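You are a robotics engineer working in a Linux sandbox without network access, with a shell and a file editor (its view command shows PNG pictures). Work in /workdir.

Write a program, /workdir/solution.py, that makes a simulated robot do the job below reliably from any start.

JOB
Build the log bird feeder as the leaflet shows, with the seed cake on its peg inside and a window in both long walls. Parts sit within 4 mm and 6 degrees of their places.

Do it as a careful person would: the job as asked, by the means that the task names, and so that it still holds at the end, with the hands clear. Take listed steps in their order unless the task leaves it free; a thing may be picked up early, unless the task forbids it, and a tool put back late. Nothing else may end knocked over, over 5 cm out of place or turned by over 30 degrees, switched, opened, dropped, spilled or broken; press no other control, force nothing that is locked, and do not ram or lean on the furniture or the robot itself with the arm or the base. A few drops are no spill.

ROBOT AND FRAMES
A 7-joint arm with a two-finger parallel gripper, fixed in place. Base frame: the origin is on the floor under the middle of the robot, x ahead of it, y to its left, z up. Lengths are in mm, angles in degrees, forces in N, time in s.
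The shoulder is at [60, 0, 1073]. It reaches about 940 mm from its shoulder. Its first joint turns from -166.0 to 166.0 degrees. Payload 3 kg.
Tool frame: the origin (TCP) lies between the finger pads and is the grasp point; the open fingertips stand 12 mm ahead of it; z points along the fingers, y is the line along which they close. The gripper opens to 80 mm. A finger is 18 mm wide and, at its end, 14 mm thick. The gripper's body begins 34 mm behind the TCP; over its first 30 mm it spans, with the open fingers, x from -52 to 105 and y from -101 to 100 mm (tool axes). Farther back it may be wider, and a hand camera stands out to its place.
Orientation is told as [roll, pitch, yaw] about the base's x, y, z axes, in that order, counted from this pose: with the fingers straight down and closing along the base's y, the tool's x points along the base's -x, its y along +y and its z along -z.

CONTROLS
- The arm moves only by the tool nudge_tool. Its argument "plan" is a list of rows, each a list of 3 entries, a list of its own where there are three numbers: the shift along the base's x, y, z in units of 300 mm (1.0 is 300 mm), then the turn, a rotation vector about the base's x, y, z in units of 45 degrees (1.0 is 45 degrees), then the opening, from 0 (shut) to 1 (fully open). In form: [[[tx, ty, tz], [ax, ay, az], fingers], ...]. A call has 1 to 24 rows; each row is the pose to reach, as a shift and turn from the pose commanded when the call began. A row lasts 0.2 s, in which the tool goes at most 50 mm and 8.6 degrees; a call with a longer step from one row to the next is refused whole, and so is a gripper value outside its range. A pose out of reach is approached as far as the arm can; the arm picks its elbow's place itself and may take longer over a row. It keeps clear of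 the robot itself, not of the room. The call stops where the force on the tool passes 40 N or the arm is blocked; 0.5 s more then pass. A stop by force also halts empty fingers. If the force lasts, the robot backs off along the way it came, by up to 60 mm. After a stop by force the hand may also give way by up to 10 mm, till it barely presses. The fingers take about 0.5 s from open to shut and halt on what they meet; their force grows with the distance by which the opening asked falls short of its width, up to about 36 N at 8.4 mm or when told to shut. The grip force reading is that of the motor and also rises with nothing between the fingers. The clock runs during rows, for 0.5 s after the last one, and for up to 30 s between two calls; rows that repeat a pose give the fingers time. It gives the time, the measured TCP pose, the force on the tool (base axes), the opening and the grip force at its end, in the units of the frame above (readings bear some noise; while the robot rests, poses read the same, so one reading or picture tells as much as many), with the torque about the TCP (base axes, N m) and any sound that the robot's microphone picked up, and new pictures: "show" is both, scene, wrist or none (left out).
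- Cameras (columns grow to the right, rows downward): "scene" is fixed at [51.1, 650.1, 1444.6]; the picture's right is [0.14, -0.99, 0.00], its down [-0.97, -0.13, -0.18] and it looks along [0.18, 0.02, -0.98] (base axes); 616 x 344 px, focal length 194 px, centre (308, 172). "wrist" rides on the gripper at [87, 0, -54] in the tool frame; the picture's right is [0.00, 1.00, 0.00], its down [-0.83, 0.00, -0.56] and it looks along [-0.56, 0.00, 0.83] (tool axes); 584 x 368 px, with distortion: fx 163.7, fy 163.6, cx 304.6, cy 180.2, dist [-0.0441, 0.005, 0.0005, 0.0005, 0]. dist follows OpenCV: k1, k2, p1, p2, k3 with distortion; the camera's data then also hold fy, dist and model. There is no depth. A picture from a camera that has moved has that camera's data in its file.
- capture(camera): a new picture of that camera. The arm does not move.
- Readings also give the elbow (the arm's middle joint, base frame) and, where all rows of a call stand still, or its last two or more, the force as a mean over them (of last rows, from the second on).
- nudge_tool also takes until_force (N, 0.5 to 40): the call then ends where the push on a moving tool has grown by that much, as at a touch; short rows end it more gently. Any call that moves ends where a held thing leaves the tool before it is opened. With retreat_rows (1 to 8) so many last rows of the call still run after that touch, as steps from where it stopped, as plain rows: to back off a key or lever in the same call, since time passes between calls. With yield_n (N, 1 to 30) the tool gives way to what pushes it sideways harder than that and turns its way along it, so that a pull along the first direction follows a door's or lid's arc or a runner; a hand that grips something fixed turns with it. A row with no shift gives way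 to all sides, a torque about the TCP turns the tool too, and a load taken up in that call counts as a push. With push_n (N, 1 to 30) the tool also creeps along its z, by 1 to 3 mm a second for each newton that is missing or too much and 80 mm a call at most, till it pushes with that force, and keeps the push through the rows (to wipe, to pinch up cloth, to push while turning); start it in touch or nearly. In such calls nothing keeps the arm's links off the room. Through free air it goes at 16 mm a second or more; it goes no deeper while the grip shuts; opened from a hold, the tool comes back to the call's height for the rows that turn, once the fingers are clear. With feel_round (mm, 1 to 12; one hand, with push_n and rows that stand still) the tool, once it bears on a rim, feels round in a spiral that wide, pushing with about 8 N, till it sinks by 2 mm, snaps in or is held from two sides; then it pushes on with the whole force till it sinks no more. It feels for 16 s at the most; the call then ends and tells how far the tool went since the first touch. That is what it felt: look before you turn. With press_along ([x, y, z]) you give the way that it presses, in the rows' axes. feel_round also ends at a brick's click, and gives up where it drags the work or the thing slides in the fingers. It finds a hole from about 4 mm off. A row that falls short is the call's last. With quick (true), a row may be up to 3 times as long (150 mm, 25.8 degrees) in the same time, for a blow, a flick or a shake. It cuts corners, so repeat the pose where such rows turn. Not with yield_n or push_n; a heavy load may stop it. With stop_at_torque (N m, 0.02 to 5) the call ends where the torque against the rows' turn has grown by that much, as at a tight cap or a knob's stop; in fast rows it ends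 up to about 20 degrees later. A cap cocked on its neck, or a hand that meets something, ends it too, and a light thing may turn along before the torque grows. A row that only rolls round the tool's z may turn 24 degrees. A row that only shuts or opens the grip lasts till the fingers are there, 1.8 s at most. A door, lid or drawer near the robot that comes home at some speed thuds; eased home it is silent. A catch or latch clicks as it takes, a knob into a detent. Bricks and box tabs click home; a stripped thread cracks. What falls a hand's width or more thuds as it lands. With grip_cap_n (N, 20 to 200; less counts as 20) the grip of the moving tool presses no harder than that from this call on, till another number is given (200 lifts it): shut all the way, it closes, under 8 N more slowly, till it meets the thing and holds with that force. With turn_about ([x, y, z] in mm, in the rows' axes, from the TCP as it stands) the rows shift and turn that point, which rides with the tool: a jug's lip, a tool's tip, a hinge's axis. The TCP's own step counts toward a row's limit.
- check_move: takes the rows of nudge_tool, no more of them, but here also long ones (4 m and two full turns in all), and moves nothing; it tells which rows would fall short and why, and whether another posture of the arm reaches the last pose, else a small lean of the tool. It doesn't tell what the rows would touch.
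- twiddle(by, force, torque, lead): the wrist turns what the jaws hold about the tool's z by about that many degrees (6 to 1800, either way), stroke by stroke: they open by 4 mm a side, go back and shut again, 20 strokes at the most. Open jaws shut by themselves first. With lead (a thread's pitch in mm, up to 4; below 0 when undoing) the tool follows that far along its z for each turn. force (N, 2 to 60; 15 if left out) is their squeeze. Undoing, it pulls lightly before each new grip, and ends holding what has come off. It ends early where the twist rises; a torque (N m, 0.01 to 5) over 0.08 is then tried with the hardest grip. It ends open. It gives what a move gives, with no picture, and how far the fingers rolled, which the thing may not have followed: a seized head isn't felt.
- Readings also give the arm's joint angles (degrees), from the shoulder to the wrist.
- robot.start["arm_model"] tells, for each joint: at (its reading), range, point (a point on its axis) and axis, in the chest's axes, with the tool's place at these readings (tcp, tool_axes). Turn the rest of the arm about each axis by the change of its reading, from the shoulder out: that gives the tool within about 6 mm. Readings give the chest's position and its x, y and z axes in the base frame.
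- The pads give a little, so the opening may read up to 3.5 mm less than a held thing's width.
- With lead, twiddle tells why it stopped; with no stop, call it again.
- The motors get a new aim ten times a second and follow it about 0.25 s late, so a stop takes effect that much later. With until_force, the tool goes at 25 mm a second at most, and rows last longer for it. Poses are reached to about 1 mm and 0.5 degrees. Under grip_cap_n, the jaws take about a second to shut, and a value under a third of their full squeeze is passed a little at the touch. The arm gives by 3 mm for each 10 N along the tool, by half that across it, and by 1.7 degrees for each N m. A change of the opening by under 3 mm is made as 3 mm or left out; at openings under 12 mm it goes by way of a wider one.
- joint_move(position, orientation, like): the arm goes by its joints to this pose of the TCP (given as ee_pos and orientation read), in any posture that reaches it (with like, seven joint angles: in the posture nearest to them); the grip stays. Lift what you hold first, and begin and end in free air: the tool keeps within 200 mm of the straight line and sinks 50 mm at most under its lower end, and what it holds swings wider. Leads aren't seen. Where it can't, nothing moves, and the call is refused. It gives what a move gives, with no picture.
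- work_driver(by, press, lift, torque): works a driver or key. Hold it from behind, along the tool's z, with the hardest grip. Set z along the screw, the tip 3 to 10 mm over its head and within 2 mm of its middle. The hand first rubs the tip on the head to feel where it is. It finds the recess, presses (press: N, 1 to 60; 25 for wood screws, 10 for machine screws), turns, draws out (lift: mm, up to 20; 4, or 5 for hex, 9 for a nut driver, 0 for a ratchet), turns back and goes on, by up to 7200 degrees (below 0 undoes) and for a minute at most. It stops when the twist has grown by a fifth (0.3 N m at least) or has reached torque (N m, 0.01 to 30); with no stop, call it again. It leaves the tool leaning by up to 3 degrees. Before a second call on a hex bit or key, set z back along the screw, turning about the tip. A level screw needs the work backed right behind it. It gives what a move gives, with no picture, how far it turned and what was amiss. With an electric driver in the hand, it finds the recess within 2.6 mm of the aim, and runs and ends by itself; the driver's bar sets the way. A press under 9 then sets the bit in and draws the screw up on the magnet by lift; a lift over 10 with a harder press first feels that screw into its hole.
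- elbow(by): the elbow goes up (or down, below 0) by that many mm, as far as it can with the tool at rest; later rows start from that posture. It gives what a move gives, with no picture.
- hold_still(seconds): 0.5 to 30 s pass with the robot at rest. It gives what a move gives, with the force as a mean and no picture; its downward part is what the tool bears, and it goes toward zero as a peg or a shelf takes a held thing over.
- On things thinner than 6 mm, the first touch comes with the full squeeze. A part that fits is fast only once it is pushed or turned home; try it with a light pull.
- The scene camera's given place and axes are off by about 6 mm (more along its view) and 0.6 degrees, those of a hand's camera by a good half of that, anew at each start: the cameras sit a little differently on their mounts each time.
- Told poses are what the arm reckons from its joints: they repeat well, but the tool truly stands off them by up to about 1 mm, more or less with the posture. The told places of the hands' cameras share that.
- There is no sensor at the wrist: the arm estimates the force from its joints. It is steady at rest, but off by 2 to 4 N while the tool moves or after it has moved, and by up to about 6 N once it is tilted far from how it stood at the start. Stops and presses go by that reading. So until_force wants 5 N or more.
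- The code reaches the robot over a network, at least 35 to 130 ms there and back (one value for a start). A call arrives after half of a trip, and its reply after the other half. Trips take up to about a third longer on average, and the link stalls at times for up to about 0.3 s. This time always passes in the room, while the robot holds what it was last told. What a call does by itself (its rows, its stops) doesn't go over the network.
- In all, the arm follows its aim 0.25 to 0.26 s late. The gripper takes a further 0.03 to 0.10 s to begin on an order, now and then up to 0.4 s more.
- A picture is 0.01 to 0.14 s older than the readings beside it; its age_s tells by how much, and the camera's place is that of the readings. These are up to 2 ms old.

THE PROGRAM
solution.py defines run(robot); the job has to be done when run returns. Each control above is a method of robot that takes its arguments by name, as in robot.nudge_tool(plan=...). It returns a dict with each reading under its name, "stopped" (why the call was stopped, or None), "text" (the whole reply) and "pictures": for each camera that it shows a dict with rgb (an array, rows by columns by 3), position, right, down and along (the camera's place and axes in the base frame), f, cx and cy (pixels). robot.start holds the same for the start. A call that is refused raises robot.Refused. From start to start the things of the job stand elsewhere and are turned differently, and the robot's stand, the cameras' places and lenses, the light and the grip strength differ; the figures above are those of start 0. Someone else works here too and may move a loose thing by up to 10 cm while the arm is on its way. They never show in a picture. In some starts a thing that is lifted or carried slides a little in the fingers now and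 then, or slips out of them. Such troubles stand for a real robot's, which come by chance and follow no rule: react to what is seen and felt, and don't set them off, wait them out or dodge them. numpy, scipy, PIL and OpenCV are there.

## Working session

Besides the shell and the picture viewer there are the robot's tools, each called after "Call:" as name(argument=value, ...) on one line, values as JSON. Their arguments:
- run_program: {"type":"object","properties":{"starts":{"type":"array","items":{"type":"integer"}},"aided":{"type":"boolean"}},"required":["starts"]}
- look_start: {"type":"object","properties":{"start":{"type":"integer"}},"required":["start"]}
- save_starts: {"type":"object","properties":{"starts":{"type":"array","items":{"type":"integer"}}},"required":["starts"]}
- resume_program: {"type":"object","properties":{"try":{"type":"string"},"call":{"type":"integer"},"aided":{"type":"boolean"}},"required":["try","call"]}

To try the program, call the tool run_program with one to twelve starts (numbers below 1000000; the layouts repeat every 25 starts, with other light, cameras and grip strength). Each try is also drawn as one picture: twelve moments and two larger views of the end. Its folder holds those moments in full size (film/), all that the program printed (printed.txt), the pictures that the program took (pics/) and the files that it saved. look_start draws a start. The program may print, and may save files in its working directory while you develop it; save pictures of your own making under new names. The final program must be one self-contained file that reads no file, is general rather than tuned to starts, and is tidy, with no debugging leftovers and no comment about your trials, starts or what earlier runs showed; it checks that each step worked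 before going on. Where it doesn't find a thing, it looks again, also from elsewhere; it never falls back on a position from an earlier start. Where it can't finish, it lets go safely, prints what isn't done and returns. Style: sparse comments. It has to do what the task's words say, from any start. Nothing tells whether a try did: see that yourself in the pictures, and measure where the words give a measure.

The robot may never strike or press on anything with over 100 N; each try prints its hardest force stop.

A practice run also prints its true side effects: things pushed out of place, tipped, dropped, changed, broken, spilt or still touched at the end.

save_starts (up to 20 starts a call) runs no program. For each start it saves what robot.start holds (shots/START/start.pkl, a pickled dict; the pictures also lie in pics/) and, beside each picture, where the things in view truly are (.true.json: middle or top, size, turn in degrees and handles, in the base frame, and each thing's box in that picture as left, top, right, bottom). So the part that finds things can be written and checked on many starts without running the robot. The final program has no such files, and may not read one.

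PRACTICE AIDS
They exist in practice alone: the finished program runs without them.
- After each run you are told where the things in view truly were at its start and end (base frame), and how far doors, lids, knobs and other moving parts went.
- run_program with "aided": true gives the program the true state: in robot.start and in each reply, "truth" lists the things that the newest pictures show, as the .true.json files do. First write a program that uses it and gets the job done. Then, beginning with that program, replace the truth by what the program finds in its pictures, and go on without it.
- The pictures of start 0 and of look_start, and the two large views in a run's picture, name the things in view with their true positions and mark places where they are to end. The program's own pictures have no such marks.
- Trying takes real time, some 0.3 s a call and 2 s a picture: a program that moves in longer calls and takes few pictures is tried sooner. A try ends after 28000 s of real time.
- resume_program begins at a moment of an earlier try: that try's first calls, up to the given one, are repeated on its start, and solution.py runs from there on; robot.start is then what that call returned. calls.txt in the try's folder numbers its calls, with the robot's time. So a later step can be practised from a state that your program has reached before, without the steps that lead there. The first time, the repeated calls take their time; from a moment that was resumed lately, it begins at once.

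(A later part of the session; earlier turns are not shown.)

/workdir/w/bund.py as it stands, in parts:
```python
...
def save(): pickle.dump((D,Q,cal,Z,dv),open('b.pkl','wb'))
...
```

```bash
cd /workdir; sed -n '55,174p' runs/062_start608/calls.txt | awk '{printf "%s:%s%s ",$1,$2,substr($4,1,1)}'; echo; cat > w/allpics.py <<'EOF'
import sys,glob,os
from PIL import Image, ImageDraw
run,a,b=sys.argv[1],int(sys.argv[2]),int(sys.argv[3])
pics=[p for p in sorted(glob.glob(f'runs/{run}/pics/*_wrist.png')) if a<=int(os.path.basename(p)[:3])<=b]
W,H=409,308
sheet=Image.new('RGB',(W*4,H*((len(pics)+3)//4)))
for i,p in enumerate(pics):
    im=Image.open(p).convert('RGB').crop((150,50,460,283)).resize((W,H),Image.LANCZOS)
    ImageDraw.Draw(im).text((3,3),os.path.basename(p)[:3],fill=(255,255,0))
    sheet.paste(im,(i%4*W,i//4*H))
sheet.save('/tmp/all.png'); print(len(pics))
EOF
ls runs/062_start608/pics | grep png | tr '\n' ' '; python3 w/allpics.py 062_start608 66 140
```

```text
55:108.5c 56:110.5n 57:110.7c 58:133.9n 59:135.3n 60:135.4c 61:136.5n 62:139.1n 63:140.5n 64:141.8n 65:143.0n 66:144.6n 67:146.7n 68:146.8c 69:147.8n 70:149.0n 71:149.2c 72:151.6n 73:151.7c 74:152.8n 75:155.2n 76:156.7n 77:158.1n 78:159.3n 79:160.3n 80:161.6n 81:164.0n 82:164.2c 83:165.0n 84:167.0n 85:167.2c 86:170.1n 87:170.2c 88:173.3n 89:173.4c 90:176.1n 91:176.3c 92:180.9n 93:181.0c 94:182.2n 95:184.1n 96:184.2c 97:187.1n 98:187.3c 99:190.2n 100:190.4c 101:193.1n 102:193.3c 103:197.2n 104:197.3c 105:198.4n 106:199.5n 107:199.7c 108:202.6n 109:202.8c 110:205.7n 111:206.0c 112:208.7n 113:208.8c 114:212.5n 115:212.7c 116:214.6n 117:214.8c 118:217.5n 119:217.6c 120:219.4n 121:219.6c 122:221.4n 123:221.6c 124:223.5n 125:223.7c 126:225.6n 127:225.8c 128:230.3n 129:230.5c 130:234.5n 131:234.7c 132:237.5n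 133:237.7c 134:239.8n 135:239.9c 136:243.1n 137:243.3c 138:246.8n 139:246.9c 140:252.7n 141:252.8c 142:255.8n 143:256.1c 144:259.1n 145:259.2c 146:261.9n 147:262.1c 148:265.8n 149:265.9c 150:267.9n 151:268.0c 152:269.9n 153:270.1c 154:271.9n 155:272.1c 156:274.7n 157:274.8c 158:276.8n 159:276.9c 160:279.2n 161:279.4c 162:285.2n 163:285.4c 164:289.0n 165:289.2c 166:292.2n 167:292.4c 168:298.5n 169:298.6c 170:302.5n 171:302.6c 172:306.3n 173:306.4c 174:309.0n 
000_scene.png 000_wrist.png 002_wrist.png 005_wrist.png 007_wrist.png 009_wrist.png 012_wrist.png 014_wrist.png 021_wrist.png 023_wrist.png 025_wrist.png 028_wrist.png 030_wrist.png 033_wrist.png 035_wrist.png 038_wrist.png 040_wrist.png 043_wrist.png 045_wrist.png 048_wrist.png 051_wrist.png 053_wrist.png 055_wrist.png 058_wrist.png 060_wrist.png 062_wrist.png 065_wrist.png 067_wrist.png 069_wrist.png 073_wrist.png 082_wrist.png 085_wrist.png 088_wrist.png 098_wrist.png 101_wrist.png 104_wrist.png 106_wrist.png 108_wrist.png 111_wrist.png 114_wrist.png 116_wrist.png 118_wrist.png 121_wrist.png 123_wrist.png 126_wrist.png 129_wrist.png 131_wrist.png 133_wrist.png 135_wrist.png 138_wrist.png 140_wrist.png 142_wrist.png 144_wrist.png 146_wrist.png 148_wrist.png 151_wrist.png 153_wrist.png 155_wrist.png 157_wrist.png 160_wrist.png 162_wrist.png 164_wrist.png 166_wrist.png 169_wrist.png 171_wrist.png 173_wrist.png 175_wrist.png 178_wrist.png 180_wrist.png 182_wrist.png 184_wrist.png 186_wrist.png 189_wrist.png 191_wrist.png 193_wrist.png 195_wrist.png 198_wrist.png 200_wrist.png 24
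```

View /tmp/all.png

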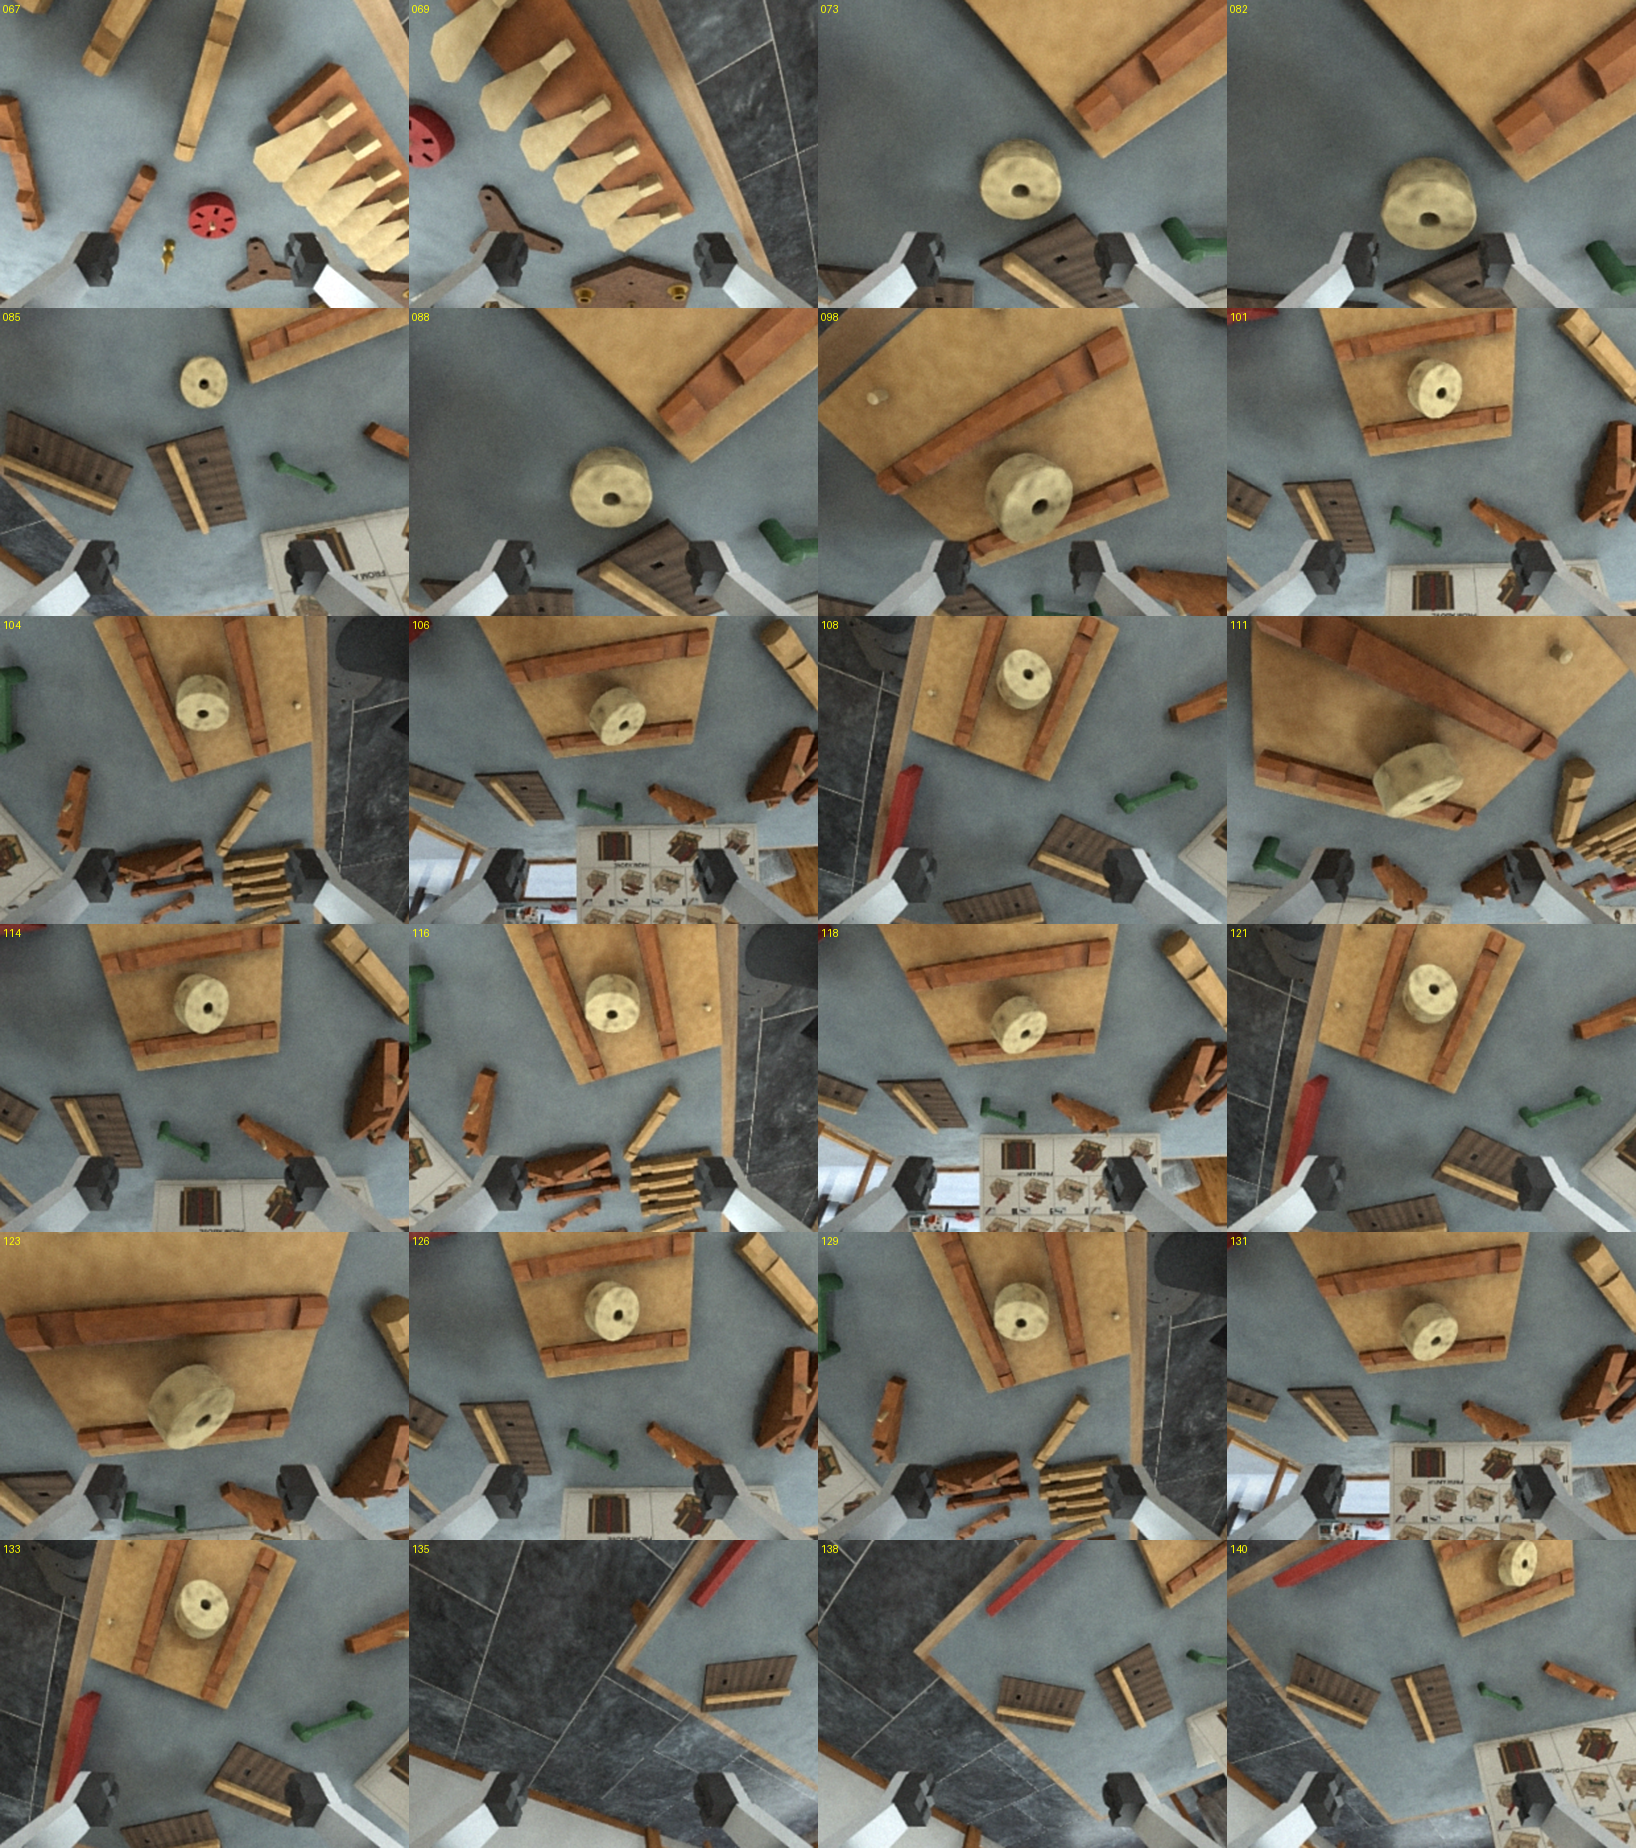

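```bash
cd /workdir; wc -l src/*; cat mk.sh; grep -n "cake" src/*.py | cut -c1-220
```

```text
   232 src/a_shapes.py
   623 src/b_vision.py
   383 src/c_plan.py
   111 src/d_arm.py
   625 src/e_build.py
  1974 total
#!/bin/bash
cd /workdir; if [ "$1" = final ]; then cat src/[a-y]_*.py > solution.py; else cat src/[a-y]_*.py w/dev.py > solution.py; fi; python3 -m py_compile solution.py && wc -l solution.py
src/a_shapes.py:210:# Each part has x along its length and its origin under its middle; the floor's is under the cake's peg.
src/a_shapes.py:215:    "cake": Shape((SEED, [cone(0, 0, (0, 23.5), 24.8, sides=30)]), rings=[(z * Z, 5.3) for z in (0, 23.5)]),
src/a_shapes.py:216:    "pinched cake": Shape((SEED, [cone(0, 0, (0.3, 23.5), 24.8, sides=30, squash=0.955)]), rings=[(z * Z, 5.1) for z in (0, 23.5)]),
src/b_vision.py:340:            jacobian = twist_rates(points, rates, parts[0].middle)[:, [0, 1, 5 if parts[0].kind != "cake" else 2]] / np.median(norm(rates))
src/b_vision.py:382:    slack = (PROPPED if part.propped or part.standing else FLAT) * (1, 1, 1, 1, 1, 1e-4 if part.kind == "cake" else 1)
src/b_vision.py:471:    yaws = [0] if kind == "cake" else np.arange(0, 360 if kind in ("floor", "roof half") or roll % 180 else 180, 4)
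src/c_plan.py:19:STEPS = [("cake", [shift(0, 0, 15)], None), ("short log", across(16.2), None), ("notch-up log", lengthwise(28.5), 1),
src/c_plan.py:26:BUILD = {"cake": Build(49.6, 0, 20, 1), "short log": Build(18, 44, 6, 1), "notch-up log": Build(18, 58, 6, 1),
src/c_plan.py:62:    return [(turn(Z, angle), 0) for angle in range(0, 360, 15 if kind == "cake" else 180)]
src/c_plan.py:147:        for x, z in [(0, 17)] if kind == "cake" else itertools.product(np.arange(-steps, steps + 1) * 9, np.arange(lowest, top + 9, 3)):
src/c_plan.py:156:                    spins = [spin for spin, _ in variants(kind)] if kind == "cake" else [pose @ turn(Z, flip) @ inv(pose) for flip in (0, 180)]
src/e_build.py:5:FAMILIES = [["roof half"], ["cake"], ["ridge"], ["perch"], ["notch-up log", "notch-down log", "gable"], ["short log"]]
src/e_build.py:12:SOFT_GRIP = (56, 50.2, 47.0)  # openings that ease the fingers onto the cake, to about 2 N
src/e_build.py:265:        kind, slack = ("pinched cake", (0.3, 1, 1, 1, 1, 0.01)) if part.kind == "cake" else (part.kind, (4, 1, 4, 1, 4, 1))
src/e_build.py:266:        for sunk, pitch, yaw, along in SLIDES[:1] if part.kind == "cake" else SLIDES:
src/e_build.py:318:        for opening in SOFT_GRIP if part.kind == "cake" else [0]:
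src/e_build.py:323:        if part.kind == "cake":
src/e_build.py:383:        if grasp.part.kind == "cake":
src/e_build.py:391:        if part.kind == "cake":
src/e_build.py:411:        return self.carried.kind == "cake" or self.carried.score > 0.8 * FOUND
```

```bash
cd /workdir; cat src/b_vision.py | sed -n '1,420p'
```

```text
# ---------------------------------------------------------------- pictures

CAMERA = np.array([86.6, 0, -53.7])
PADS = np.array([(4.4, 45.5, 1.6), (4.4, -45.5, 1.6)])
TONES = np.array([[0.267, 0.267, 0.267], [1, 0, -1], [1, -1, 0]], np.float32)


def finger_solids(width, pad=0.0):
    solids = []
    for d in (1, -1):
        inner = width / 2 - pad
        outer = width / 2 + pad
        solids.append(box((-9 - pad, 9 + pad), (d * inner, d * (outer + 14.5)), (-6.5 - pad, 12 + pad)))
        solids.append(box((-10 - pad, 10 + pad), (d * (inner + 4), d * (outer + 26.5)), (-36, -5))
                      + [plane((0, d * 18, 11), (0, d * (outer + 15.5), -6))])
    return solids


class Blocker(Shape):
    """A shape that only ever stands in the way."""

    def __init__(self, solids, low, high):
        self.solids, self.low, self.high = [np.array(s, float) for s in solids], np.array(low), np.array(high)


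class View:
    """A picture of the hand camera; `mount` holds the shared correction of the camera's place."""

    def __init__(self, picture, tool, width, mount):
        self.lens, self.mount = {k: v for k, v in picture.items() if k != "rgb"}, mount
        axes = np.array([picture[k] for k in ("right", "down", "along")]).T
        self.told = shift(*picture["position"])
        self.told[:3, :3] = Rotation.from_matrix(axes).as_matrix()
        self.tool = moved(tool, self.told[:3, 3] - apply(tool, CAMERA))
        self.image = cv2.GaussianBlur(picture["rgb"].astype(np.int16) * 64, (0, 0), 0.6)
        self.hand = Blocker(finger_solids(width, 1.5) + [box((-24, 24), (-110, 110), (-100, -33))],
                            (-25, -110, -100), (25, 110, 15))

    @property
    def pose(self):
        return self.told @ self.mount

    @property
    def eye(self):
        return self.pose[:3, 3]

    def project(self, points):
        p = self.lens
        local = apply(inv(self.pose), points)
        depth = np.maximum(local[..., 2], 1e-3)
        x, y = np.clip(local[..., 0] / depth, -3, 3), np.clip(local[..., 1] / depth, -3, 3)
        k1, k2, p1, p2, k3 = p.get("dist", np.zeros(5))
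        r2 = x * x + y * y
        scale = 1 + r2 * (k1 + r2 * (k2 + r2 * k3))
        return np.stack([(x * scale + 2 * p1 * x * y + p2 * (r2 + 2 * x * x)) * p["f"] + p["cx"],
                         (y * scale + p1 * (r2 + 2 * y * y) + 2 * p2 * x * y) * p.get("fy", p["f"]) + p["cy"]], -1)

    def framed(self, pixels, border=5):
        rows, columns = self.image.shape[:2]
        x, y = pixels[..., 0], pixels[..., 1]
        return (x > border) & (y > border) & (x < columns - 1 - border) & (y < rows - 1 - border)

    def sees(self, points, bodies=()):
        """Which points lie in the picture, hidden neither by the hand nor by the bodies."""
        seen = np.nonzero(self.framed(self.project(points)))[0]
        for shape, pose in [(self.hand, self.tool)] + [(b.shape, b.pose) for b in bodies]:
            back = inv(pose)
            seen = seen[~shape.hides(apply(back, points[seen]), apply(back, self.eye))]
        return seen

    def colours(self, pixels, how=cv2.INTER_LINEAR):
        return cv2.remap(self.image, pixels.astype(np.float32), None, how) / np.float32(64)

    def overlook(self, points):
        """The colours at a grid of points, and how steeply they are seen; 0 where they aren't."""
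        pixels, rays = self.project(points), self.eye - points
        fingertips = self.project(apply(self.tool, (11, 0, 14)))[1] - 4
        steepness = rays[..., 2] / np.sqrt(np.einsum("...a,...a", rays, rays))
        return self.colours(pixels), np.float32(steepness * (self.framed(pixels, 2) & (pixels[..., 1] < fingertips)))

    def edge_strength(self, pixels, normals, reach):
        """The picture's gradient across each edge point, in half pixels out to `reach`."""
        steps = np.arange(-np.ceil(reach) - 1, np.ceil(reach) + 1.1, 0.5)
        line = pixels[:, None] + steps[:, None] * normals[:, None]
        side = 0.8 * normals[:, None, ::-1] * (1, -1)
        profile = sum(self.colours(line + d * side, cv2.INTER_CUBIC) for d in (1, -1)) @ TONES.T / 2
        return steps[1:-1], norm(profile[:, 2:] - profile[:, :-2])

    def find_edges(self, pixels, normals, reach):
        steps, strength = self.edge_strength(pixels, normals, reach)
        inner = strength[:, 1:-1]
        peaks = np.where((inner >= strength[:, :-2]) & (inner > strength[:, 2:]), inner, 0)
        best = (np.sqrt(peaks) * np.exp(-(steps[1:-1] / reach) ** 2)).argmax(1)
        rows = np.arange(len(best))
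        a, b, c = (strength[rows, best + k] for k in range(3))
        return steps[best + 1] + 0.5 * np.clip(0.5 * (a - c) / np.minimum(a - 2 * b + c, -1e-6), -1, 1), peaks[rows, best]


class Part:
    def __init__(self, kind, pose, propped=False):
        self.kind, self.pose, self.propped = kind, pose, propped
        self.score, self.doubtful = 0.0, False
        self.step = self.slot = None

    @property
    def shape(self):
        return SHAPES[self.kind]

    @property
    def middle(self):
        return apply(self.pose, self.shape.middle)

    @property
    def skin(self):
        return apply(self.pose, self.shape.skin)

    @property
    def standing(self):
        return abs(self.pose[2, 0]) > 0.9

    def near(self, others, margin=60):
        return [o for o in others if o is not self and norm(o.middle - self.middle) < o.shape.radius + self.shape.radius + margin]


def visible_edges(part, view, others):
    shape = part.shape
    towards = apply(inv(part.pose), view.eye) - shape.points
    outline = ((shape.left * towards).sum(1) > 0) != ((shape.right * towards).sum(1) > 0)
    chosen = np.nonzero(outline | ~shape.rounded)[0]
    return chosen[view.sees(apply(part.pose, shape.points[chosen]), [part] + part.near(others))]


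def edge_geometry(part, view, chosen):
    """Edge points, their pixels and normals in the picture, and pixels moved per mm along each base axis."""
    points = apply(part.pose, part.shape.points[chosen])
    pixels = view.project(points)
    rates = (view.project(points[:, None] + 0.05 * np.eye(3)) - pixels[:, None]) / 0.05
    along = np.einsum("na,nab->nb", part.shape.along[chosen] @ part.pose[:3, :3].T, rates)
    normals = along[:, ::-1] * (-1, 1) / (norm(along)[:, None] + 1e-9)
    return points, pixels, normals, np.einsum("nab,nb->na", rates, normals)


def edge_terms(part, view, chosen, reach):
    points, pixels, normals, rates = edge_geometry(part, view, chosen)
    error, strength = view.find_edges(pixels, normals, reach)
    weight = np.minimum(strength / 14, 1) ** 2 * np.maximum(1 - (error / reach) ** 2, 0) ** 2 / (1 + (error / (0.35 * reach)) ** 2)
    return points, rates, error, weight


def twist_rates(points, rates, centre):
    return np.hstack([rates, np.radians(np.cross(points - centre, rates))])


FLAT, PROPPED = np.array([20, 20, 1e-3, 1e-3, 1e-3, 20]), np.array([20, 20, 4, 4, 4, 20])


def fit(parts, views, others=(), reaches=(4, 3, 2, 1.5), slack=FLAT, axes=np.eye(3)):
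    """Moves the parts as one onto their edges in the pictures; `slack` is their freedom along and about `axes`."""
    basis = np.kron(np.eye(2), axes)
    stiffness = basis @ np.diag(1 / np.asarray(slack, float) ** 2) @ basis.T
    total = np.zeros(6)
    for i, reach in enumerate(reaches):
        if i == 0 or reach >= 3 and len(parts) == 1 or i == len(reaches) - 2:
            seen = [(part, view, visible_edges(part, view, [*parts, *others])) for part in parts for view in views]
        lhs, rhs, middle = stiffness.copy(), -stiffness @ total, parts[0].middle
        for part, view, chosen in seen:
            if len(chosen):
                points, rates, error, weight = edge_terms(part, view, chosen, reach)
                jacobian = twist_rates(points, rates, middle)
                lhs += jacobian.T @ (jacobian * weight[:, None])
                rhs += jacobian.T @ (weight * error)
        step = np.linalg.solve(lhs, rhs)
        total += step
        for part in parts:
            part.pose = shift(*middle + step[:3]) @ turn(step[3:]) @ shift(*-middle) @ part.pose


def locate_camera(views):
    """A first guess of the camera's place on its mount, from where the dark pads of the open fingers show."""
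    view, spots = views[0], []
    pads, brightest = apply(view.tool, PADS), np.max([v.image[..., 1] for v in views], axis=0)
    for x, y in view.project(pads).astype(int):
        window = brightest[y - 40:y + 40, x - 50:x + 50]
        _, _, stats, centres = cv2.connectedComponentsWithStats(np.uint8(window < 0.7 * window.min() + 0.3 * np.median(window)))
        spots.append(centres[1 + stats[1:, cv2.CC_STAT_AREA].argmax()] + (x - 50, y - 40))

    def misfit(place):
        view.mount[:3, 3] = place
        return (view.project(pads) - spots).ravel()

    misfit(least_squares(misfit, np.zeros(3)).x)


def calibrate(parts, views, table, reaches, stiffness=0.3):
    """Fits the camera's mount, the table's height and the parts lying on it together; returns that height."""
    mount, place = views[0].mount, shift(*views[0].mount[:3, 3])
    prior = np.repeat([stiffness, 20 + 10 * stiffness], 3)
    for i, reach in enumerate(reaches):
        if i % 2 == 0:
            seen = [(k, view, visible_edges(part, view, parts)) for k, part in enumerate(parts) for view in views
                    if norm(part.middle - view.eye) < 2.2 * (view.eye[2] - table)]
        size = 7 + 3 * len(parts)
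        lhs, rhs = np.eye(size) * 0.01, np.zeros(size)
        lhs[:6, :6] += np.diag(prior)
        rhs[:6] -= prior * np.concatenate(gap(place, mount))
        for k, view, chosen in seen:
            if len(chosen):
                points, rates, error, weight = edge_terms(parts[k], view, chosen, reach)
                camera = -twist_rates(points, rates, view.eye) @ np.kron(np.eye(2), view.pose[:3, :3])
                jacobian = np.hstack([camera, twist_rates(points, rates, parts[k].middle)[:, [2, 0, 1, 5]]])
                index = np.r_[:7, 7 + 3 * k:10 + 3 * k]
                lhs[np.ix_(index, index)] += jacobian.T @ (jacobian * weight[:, None])
                rhs[index] += jacobian.T @ (weight * error)
        step = np.linalg.solve(lhs, rhs)
        mount[:] = mount @ shift(*step[:3]) @ turn(step[3:6])
        table += step[6]
        for part, (dx, dy, yaw) in zip(parts, step[7:].reshape(-1, 3)):
            middle = part.middle
            part.pose = shift(*middle + (dx, dy, step[6])) @ turn(Z, yaw) @ shift(*-middle) @ part.pose
    return table


# ---------------------------------------------------------------- finding parts

# Hue and its tolerance, then the ranges of saturation and of brightness, all relative to the table's mat.
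HUES = {PALE: (57, 9, (0.33, 1.2), (-0.5, 1)), BOARD: (56, 9, (0.36, 1.2), (-0.6, 0.6)), RUST: (42, 9, (0.42, 1.6), (-1.6, 0.35)),
        DARK: (42, 20, (0.15, 0.5), (-1.5, -0.1)), SEED: (66, 10, (0.22, 0.8), (-0.3, 1)), RED: (4, 18, (0.5, 3), (-2.5, 0)),
        GREEN: (130, 35, (0.25, 2), (-2, 0.2)), MAT: (0, 1e4, (-1, 0.03), (-1, 1)), PAPER: (50, 25, (0.14, 0.3), (0, 1))}
CELL = 3.0
SHADE = 0.8
HOUSE, FOUND, SURE = 0.2, 0.3, 0.55  # the least evidence for the house, for a part, and for a part beyond doubt


def tint(rgb, mat):
    logs = np.log(np.maximum(rgb, 4) / mat).astype(np.float32)
    red, blue = logs[..., 0] - logs[..., 1], logs[..., 2] - logs[..., 1]
    return np.degrees(np.arctan2(-blue, red)), np.hypot(red, blue), logs[..., 1]


def likeness(tints, hue, shade=0.0):
    angle, saturation, brightness = tints
    centre, spread, (dull, vivid), (dim, bright) = HUES[hue]
    outside = (np.maximum(np.maximum(dull - saturation, saturation - vivid), 0) / 0.07) ** 2
    outside += (np.maximum(np.maximum(dim - shade - brightness, brightness - bright), 0) / 0.2) ** 2
    return np.exp(-outside - (wrap(angle - centre) / spread) ** 4 / 2)


def resting(kind, roll=0, pitch=0):
    """The part's pose when it lies at the origin, rolled about its length or stood on end."""
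    pose = turn(Y, pitch) @ turn(X, roll)
    corners = apply(pose, SHAPES[kind].corners)
    middle = apply(pose, SHAPES[kind].middle)
    return shift(-middle[0], -middle[1], -corners[:, 2].min()) @ pose


def grid(low, high, height, cell):
    x, y = np.meshgrid(*(np.arange(a, b, cell) for a, b in zip(low, high)))
    return np.dstack([x, y, np.full(x.shape, height)])


class Mosaic:
    """The table from above, put together from the views that look at each spot most steeply."""

    def __init__(self, views, low, high, height, cell=CELL):
        self.low, self.cell, self.points = np.array(low, float), cell, grid(low, high, height, cell)
        self.rgb, self.steepness = np.zeros(self.points.shape, np.float32), np.zeros(self.points.shape[:2], np.float32)
        total = self.steepness + np.float32(1e-20)
        for view in views:
            rows, columns = self.cells(view.eye + np.outer((-1.7, 1.7), X + Y) * (view.eye[2] - height))
            window = np.s_[rows[0]:rows[1] + 1, columns[0]:columns[1] + 1]
            rgb, steepness = view.overlook(self.points[window])
            weight = steepness ** 14
            self.rgb[window] += rgb * weight[..., None]
            total[window] += weight
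            self.steepness[window] = np.maximum(self.steepness[window], steepness)
        self.rgb /= total[..., None]

    def covered(self, parts, margin):
        """The cells within `margin` of the parts' outlines."""
        mask = np.zeros(self.rgb.shape[:2], np.uint8)
        for part in parts:
            corners = (apply(part.pose, part.shape.corners)[:, :2] - self.low) / self.cell
            cv2.fillConvexPoly(mask, cv2.convexHull(np.round(corners * 16).astype(np.int32)), 1, shift=4)
        return cv2.distanceTransform(1 - mask, cv2.DIST_L2, 5) <= margin / self.cell

    def cells(self, points):
        index = np.round((np.asarray(points)[..., :2] - self.low) / self.cell).astype(int)
        return np.clip(index[..., 1], 0, len(self.rgb) - 1), np.clip(index[..., 0], 0, self.rgb.shape[1] - 1)


def footprint_kernels(shape, pose):
    """For each colour of the part's top, a kernel that rewards it inside and punishes it around."""
    half = int(shape.radius / CELL) + 5
    top = np.full((2 * half + 1,) * 2, -1)
    spots = apply(pose, shape.spots)
    upward = np.nonzero(shape.normals @ pose[2, :3] > 0.3)[0]
    for k in upward[np.argsort(spots[upward, 2])]:
        column, row = np.round(spots[k, :2] / CELL).astype(int) + half
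        top[row - 1:row + 2, column - 1:column + 2] = shape.hues[k]
    outline = cv2.convexHull(np.round((apply(pose, shape.corners)[:, :2] / CELL + half) * 16).astype(np.int32))
    body = cv2.fillConvexPoly(np.zeros(top.shape, np.uint8), outline, 1, shift=4)
    ring = (cv2.dilate(body, np.ones((7, 7))) - cv2.dilate(body, np.ones((3, 3)))).astype(np.float32)
    ring[:, ~body.any(0)] *= body.sum(1).max() / body.sum(0).max() / 2 + 0.5
    kernels = {hue: ((top == hue) & (body > 0)).astype(np.float32) for hue in set(top[body > 0]) - {-1}}
    kernels = {hue: k for hue, k in kernels.items() if k.sum() > 0.08 * body.sum()}
    main = max(kernels, key=lambda hue: kernels[hue].sum())
    kernels = {hue: k / k.sum() / len(kernels) for hue, k in kernels.items()}
    kernels[main] -= 0.7 * ring / ring.sum()
    return kernels


def best_matches(mosaic, maps, kernels, yaws, count, apart, least=0.3):
    best, best_yaw = np.full(mosaic.rgb.shape[:2], -1, np.float32), np.zeros(mosaic.rgb.shape[:2])
    for yaw in yaws:
        score = 0
        for hue, kernel in kernels.items():
            spin = cv2.getRotationMatrix2D((len(kernel) // 2,) * 2, -float(yaw), 1)
            score = score + cv2.filter2D(maps[hue], -1, cv2.warpAffine(kernel, spin, kernel.shape), borderType=cv2.BORDER_CONSTANT)
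        best_yaw[score > best] = yaw
        best = np.maximum(best, score)
    for _ in range(count):
        cell = np.unravel_index(best.argmax(), best.shape)
        if best[cell] < least:
            return
        yield mosaic.points[cell][:2], best_yaw[cell]
        offset = (mosaic.points - mosaic.points[cell]) @ turn(Z, best_yaw[cell])[:3, :3]
        best[(abs(offset[..., 0]) < apart[0]) & (abs(offset[..., 1]) < apart[1])] = -1


def edge_share(parts, views, others):
    """The share of the parts' edges that the pictures show, with most weight on the least supported direction."""
    found, expected = np.zeros((3, 3)), np.eye(3) * 1e-3
    for part, view in itertools.product(parts, views):
        chosen = visible_edges(part, view, [*parts, *others])
        if len(chosen) >= 10:
            points, pixels, normals, rates = edge_geometry(part, view, chosen)
            error, strength = view.find_edges(pixels, normals, 2)
            jacobian = twist_rates(points, rates, parts[0].middle)[:, [0, 1, 5 if parts[0].kind != "cake" else 2]] / np.median(norm(rates))
            expected += jacobian.T @ jacobian
            found += jacobian.T @ (jacobian * (np.clip(strength / 4 - 0.5, 0, 1) * np.exp(-(error / 0.9) ** 2))[:, None])
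    shares = np.linalg.eigvals(np.linalg.solve(expected, found)).real
    return float(shares.min() + shares.mean()) / 2


def visible_faces(part, view, others):
    """Points on the faces that the picture should show, and their colours."""
    spots, normals = apply(part.pose, part.shape.spots), part.shape.normals @ part.pose[:3, :3].T
    facing = np.nonzero((normals * (view.eye - spots)).sum(1) > 0.4 * norm(view.eye - spots))[0]
    facing = facing[view.sees(spots[facing], [part] + part.near(others))]
    return spots[facing], part.shape.hues[facing]


def colour_share(parts, views, others, mat):
    """The share of the parts' faces that show their colours."""
    matches = [[0]]
    for part, view in itertools.product(parts, views):
        spots, hues = visible_faces(part, view, [*parts, *others])
        if len(spots):
            tints = tint(view.colours(view.project(spots)[None])[0], mat)
            matches += [likeness(tints, hue, SHADE)[hues == hue] for hue in set(hues)]
    return float(np.concatenate(matches).mean())


def evidence(parts, views, others, mat):
    return edge_share(parts, views, others) * colour_share(parts, views, others, mat)


def nearest_views(views, point, count):
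    views = [v for v in views if len(v.sees(point + 20 * np.array([X, -X, Y, -Y]))) > 2]
    return sorted(views, key=lambda v: norm(v.eye - point))[:count]


def overlap(a, b):
    return bool(a.near([b], 0)) and (b.shape.distance(apply(inv(b.pose) @ a.pose, a.shape.spots)) < 1.5).mean() > 0.08


def refit(part, views, others, mat):
    """Fits a loose part to the views and scores it."""
    scale = max([1] + [300 / norm(v.eye - part.middle) for v in views])
    slack = (PROPPED if part.propped or part.standing else FLAT) * (1, 1, 1, 1, 1, 1e-4 if part.kind == "cake" else 1)
    fit([part], views, others, (4 * scale, 3 * scale, 3, 2, 1.5), slack)
    part.score = evidence([part], views, others, mat)
    return part


def settle(part, views, others, mat):
    return refit(part, nearest_views(views, part.middle, 3), others, mat)


def prop(part, others, table):
    """Lifts a part that lies on the table onto the others in its way, to the line that bears its middle highest."""
    xs = np.linspace(-1, 1, 20) * part.shape.high[0]
    points = (np.vstack([p.skin for p in others]) - (*part.middle[:2], table)) @ turn(Z, heading(part.pose[:, 0]))[:3, :3]
    points = points[abs(points[:, 1]) < 7]
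    tops = np.array([points[abs(points[:, 0] - x) < 4.5, 2].max(initial=0) for x in xs])
    slopes = (tops[10:] - tops[:10, None]) / (xs[10:] - xs[:10, None])
    heights = tops[10:] - slopes * xs[10:]
    tilt = np.degrees(np.arctan(slopes.flat[heights.argmax()]))
    part.pose, part.propped = moved(part.pose, heights.max() * Z, tilt * np.cross(part.pose[:3, 0], Z)), True
    return part


def guesses(family, spot, yaw, table):
    for kind, roll in family:
        for flip in (0, 180) if kind in ("floor", "roof half") or roll % 180 else (0,):
            yield Part(kind, shift(spot[0], spot[1], table) @ turn(Z, yaw + flip) @ resting(kind, roll), propped=roll % 45 > 0)


def freedom(part, views, others, table, mat):
    """The share of the ground just round the part that shows no unknown wood."""
    outline = np.vstack([part.skin[::25] * (1, 1, 0) + (dx, dy, table) for dx in (-10, 10) for dy in (-10, 10)])
    pixels = [(view, view.project(outline[view.sees(outline, [part] + part.near(others))])) for view in nearest_views(views, part.middle, 3)]
    return np.concatenate([[1]] + [warmth(view.colours(seen[None])[0], mat) < 0.42 for view, seen in pixels if len(seen)]).mean()


def tell_window(part, views, others, mat):
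    """Settles on which side a window log is cut out, by what shows through it; it stays doubtful if the views don't tell."""
    wood = {}
```

```bash
cd /workdir; sed -n '420,545p' src/b_vision.py; sed -n '1,20p' src/e_build.py; sed -n '292,345p' src/e_build.py
```

```text
    wood = {}
    for kind, z in (("notch-up log", 21.5), ("notch-down log", 2.5)):
        gap_points, shares = np.array(list(itertools.product(np.linspace(-22, 22, 9), (-4, 0, 4), [z]))), [[0.5] * 6]
        for view in nearest_views(views, part.middle, 8):
            eye = apply(inv(part.pose), view.eye)
            beyond = gap_points + 40 * (gap_points - eye) / norm(gap_points - eye)[:, None]
            clear = apply(part.pose, gap_points[~np.any([SHAPES[kind].hides(beyond + d * Y, eye) for d in (1.5, -1.5)], axis=0)])
            pixels = view.project(clear[view.sees(clear, part.near(others))])
            shares += [likeness(tint(view.colours(pixels[None])[0], mat), RUST, SHADE)] if len(pixels) else []
        wood[kind] = np.concatenate(shares).mean()
    part.doubtful = np.ptp(list(wood.values())) < 0.35
    part.kind = part.kind if part.doubtful else min(wood, key=wood.get)


def identify(part, family, views, others, table, mat):
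    """The member of the family that fits best about where this part lies."""
    tried = []
    for nudge in ((0, 0), (0, 7), (0, -7), (10, 0), (-10, 0), (0, 13), (0, -13)):
        yaw = heading(part.pose[:, 0])
        for guess in guesses(family, part.middle + turn(Z, yaw)[:3, :2] @ nudge, yaw, table):
            tried.append(settle(prop(guess, others, table) if part.propped else guess, views, others, mat))
        best = max(tried, key=lambda p: p.score - 0.06 * p.propped)
        if best.score > SURE:
            break
        part = best if best.score > FOUND else part
    for trial in sorted((p for p in tried if p.propped), key=lambda p: -p.score)[:4] * 2:
        if best.score < SURE and trial.score > FOUND / 3:
            best = max(copy.copy(best), settle(trial, views, others, mat), key=lambda p: p.score - 0.06 * p.propped)
    if best.score < SURE:
        best.score *= min(freedom(best, views, others, table, mat) / 0.9, 1) ** 4
    if piece(best.kind) == "window log":
        tell_window(best, views, others, mat)
    return best


def distinct(parts, known):
    """The best of the parts first, without those that stand in another's place."""
    kept = []
    for part in sorted(parts, key=lambda p: -p.score):
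        if not any(overlap(part, p) or overlap(p, part) for p in [*kept, *known]):
            kept.append(part)
    return kept


def candidates(kind, roll, count, views, low, high, table, mat, known, lift=0):
    """Spots and headings where the colours of a part show, if it lies this high over the table."""
    shape, rest = SHAPES[kind], resting(kind, roll)
    extent = np.ptp(apply(rest, shape.corners), axis=0)
    mosaic = Mosaic(views, low, high, table + lift + (10 if kind == "roof half" else min(0.7 * extent[2], 24)))
    kernels, tints, unclaimed = footprint_kernels(shape, rest), tint(mosaic.rgb, mat), ~mosaic.covered(known, 3)
    maps = {hue: likeness(tints, hue) * np.maximum(unclaimed, 0.5 * (lift > 0)) for hue in kernels}
    yaws = [0] if kind == "cake" else np.arange(0, 360 if kind in ("floor", "roof half") or roll % 180 else 180, 4)
    return best_matches(mosaic, maps, kernels, yaws, count, extent * (0.5, 0.8, 0))


def detect(family, count, views, low, high, table, mat, known=(), least=0.2, lifts=(0,)):
    """Finds up to `count` parts on the table or, with lifts, on the known ones; a family lists look-alikes as (kind, roll)."""
    found = []
    for (kind, roll), lift in itertools.product(family, lifts):
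        for spot, yaw in candidates(kind, roll, 2 * count + 2, views, low, high, table, mat, known, lift) if roll % 90 == 0 else ():
            found += [settle(prop(p, known, table) if lift else p, views, known, mat) for p in guesses([(kind, roll)], spot, yaw, table)]
    chosen = distinct([p for p in found if p.score > least / 5], known)[:count + 4]
    for k, part in enumerate(chosen):
        others = [p for p in chosen if p is not part and p.score > FOUND / 2] + list(known)
        chosen[k] = identify(part, family, views, others, table, mat)
    return distinct([p for p in chosen if p.score > least], known)[:count]


def trace(part, views, others, mat):
    """A part that was left standing on end, wherever the pictures show it best near there."""
    offsets, spots = grid((-120, -120), (121, 121), 0, 4).reshape(-1, 3), apply(part.pose, part.shape.spots[::8])
    match = sum(likeness(tint(v.colours(v.project(spots + offsets[:, None])), mat), part.shape.hues[0], SHADE).mean(1) for v in views)
    middle = part.middle + offsets[np.argmax(match - norm(offsets) / 1e3)]
    trials = [Part(part.kind, shift(*middle) @ turn(Z, yaw) @ shift(*-part.middle) @ part.pose) for yaw in range(-45, 46, 15)]
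    return max((refit(trial, views, others, mat) for trial in trials), key=lambda p: p.score)


def fit_house(house, moves, views, others, mat):
    """The evidence for the house and its parts as fitted, from the best of the moves."""
    trials = [[Part(p.kind, move @ p.pose) for p in house] for move in moves]
    for trial in trials:
        fit(trial, views, trial[0].near(others), (6, 4, 2.5, 1.5), (3, 3, 0.3, 1e-3, 1e-3, 2))
    return max(((evidence(trial, views, others, mat), trial) for trial in trials), key=lambda pair: pair[0])


def fit_seat(kind, seat, views, others, mat):
    """A part as it sits in its seat, or on top of it, or leans there."""
    trials = []
    for height, pitch, roll in ((0, 0, 0), (6, 0, 0), (3, 3, 0), (3, -3, 0), (1, 0, 10), (1, 0, -10), (2.5, 0, 20), (2.5, 0, -20)):
        trial = Part(kind, moved(seat, height * Z) @ shift(z=10) @ turn(Y, pitch) @ turn(X, roll) @ shift(z=-10))
        fit([trial], views, others, (5, 3, 2, 1.5), (2, 2, 2, 1, 2, 1), seat[:3, :3])
        trial.score = evidence([trial], views, others, mat)
        trials.append(trial)
    return max(trials, key=lambda p: p.score + 0.05 * (p is trials[0]))


def house_moves(house, view, others, mat, count):
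    """Shifts and turns on the table that bring the house's colours to where the picture shows them, the best first."""
    centre, floor, options = house[0].middle, house[0].shape, []
    tints = tint(view.image / np.float32(64), mat)
    maps = np.array([cv2.GaussianBlur(likeness(tints, hue, SHADE), (0, 0), 2) for hue in range(len(HUES))])
    offsets = grid((-132, -132), (133, 133), 0, 6).reshape(-1, 3)
    rim = np.array([(x, y, 0) for x, y in itertools.product(*np.linspace(floor.low - 9, floor.high + 9, 16).T[:2])])
    rim = rim[floor.distance(rim) > 8]
    for yaw in range(-60, 61, 5):
        spin = shift(*centre) @ turn(Z, yaw) @ shift(*-centre)
        turned = [Part(p.kind, spin @ p.pose) for p in house]
        spots, hues = map(np.concatenate, zip(*(visible_faces(p, view, turned + others) for p in turned)))
        around = apply(turned[0].pose, rim)
        around, every = around[view.sees(around, turned + others)], len(spots) // 150 + 1
        spots, hues = np.vstack([spots[::every], around]), np.concatenate([hues[::every], np.full(len(around), MAT)])
        pixels = view.project(spots + offsets[:, None])
        x, y = np.moveaxis(np.int32(pixels * view.framed(pixels)[..., None]), -1, 0)
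        scores = maps[hues, y, x].mean(1)
        options.append((scores.max(), shift(*offsets[scores.argmax()]) @ spin))
    return [move for _, move in sorted(options, key=lambda option: -option[0])[:count]]


def find_leaflet(views, low, high, table, mat, facing):
    """The leaflet, in a list; it stands like a tent and is found by its lower edge on the mat."""
    mosaic = Mosaic(views, low, high, table + 5)
    maps = {hue: likeness(tint(mosaic.rgb, mat), hue) for hue in (PAPER, MAT)}
    x, y = np.meshgrid(*[np.arange(-80, 81) * CELL] * 2)
    sheet = (abs(x) < 210) & (y > 0) & (y < 40)
    around = (abs(x) < 235) & (y > -20) & (y < 40) & ~sheet
    sheet, around = np.float32(sheet / sheet.sum()), np.float32(around / around.sum())


# ---------------------------------------------------------------- the job

FAMILIES = [["roof half"], ["cake"], ["ridge"], ["perch"], ["notch-up log", "notch-down log", "gable"], ["short log"]]
LOW, HIGH = np.array([-500, -700]), np.array([1100, 1100])
SWEEP = (-75, 110)  # farther round, the robot's body is in the arm's way
# How far a part may sink, tip, swivel and shift lengthwise in the fingers.
SLIDES = (sorted(itertools.product((0, 4, 9, 16, 23, 30), (0, 8, -8, 16, -16), [0], [0]), key=norm)
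          + [(0, 0, d * yaw, 0) for yaw in (7, 14, 21) for d in (1, -1)]
          + [(0, 0, 0, d * along) for along in range(10, 121, 10) for d in (1, -1)])
SOFT_GRIP = (56, 50.2, 47.0)  # openings that ease the fingers onto the cake, to about 2 N


class Stuck(Exception):
    pass


def upright(kinds):
    return [(kind, 0) for kind in kinds]

    def supported(self, step, view):
        """False if the picture belies a part that this step rests on."""
        scene = self.scene
        shown = [p for p in scene.supports(step) if len(visible_edges(p, view, scene.others(p))) > 120]
        return self.confirmed == len(scene.house) or all(evidence([p], [view], scene.others(p), self.mat) > HOUSE / 2 for p in shown)

    # ---- handling

    def pick(self, grasp):
        """Takes the part up; False if it has to be planned anew."""
        arm, scene, part = self.arm, self.scene, grasp.part
        arm.opening, planned = grasp.opening, part.pose @ grasp.tool
        if not self.travel(moved(planned, 55 * Z)):
            return self.back_off(planned, part.middle)
        view = arm.look()
        if not self.still_there(part, view):
            scene.loose.remove(part)
        gone = self.review(view, 230) if part in scene.loose else [part]
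        if gone:
            return self.back_off(planned, gone[0].middle)
        goal = part.pose @ grasp.tool
        if rows_between(planned, goal, 12) > 0.5:
            return False
        if not (arm.move(moved(goal, 40 * Z)) and arm.move(goal, pace=5, until_force=10)):
            return self.back_off(planned, part.middle)
        for opening in SOFT_GRIP if part.kind == "cake" else [0]:
            arm.grip(opening)
        if not self.gripped(grasp, 0.3 * abs(polar(goal)[5]) + 3 * part.propped):
            arm.grip(grasp.opening)
            return self.back_off(planned, part.middle)
        if part.kind == "cake":
            arm.opening = min(arm.opening, arm.width + 1)
            spin = turn(Z, heading(-grasp.tool[:, 0]))
            part.pose, grasp = part.pose @ spin, grasp._replace(tool=inv(spin) @ grasp.tool)
        self.carried, self.hold, self.origin = part, grasp, arm.pose
        self.held = turn(X, grasp.roll) @ inv(arm.pose) @ part.pose
        self.held[1, 3] -= apply(self.held, grasp.tool[:3, 3])[1]
        arm.rise(30, pace=12)
        return self.holding() and self.leave_edge()

    def leave_edge(self):
        """Takes the held part in from the table's edge before it is lifted higher; False if it was lost."""
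        arm, scene = self.arm, self.scene
        if scene.ground.exposure(self.carried.middle) < 20:
            return True
        step = scene.way_in(self.carried, arm.aim, arm.width)
        arm.move(moved(arm.aim, step * Z), moved(arm.aim, step), pace=30)
        return self.holding()

    def push(self, plan):
        """Pushes a part along with the shut fingers."""
        arm, part, planned = self.arm, plan.part, plan.part.pose @ plan.tool
        if not self.expect(part, self.look_at(part.middle, 150)) or rows_between(planned, part.pose @ plan.tool, 12) > 0.5:
```

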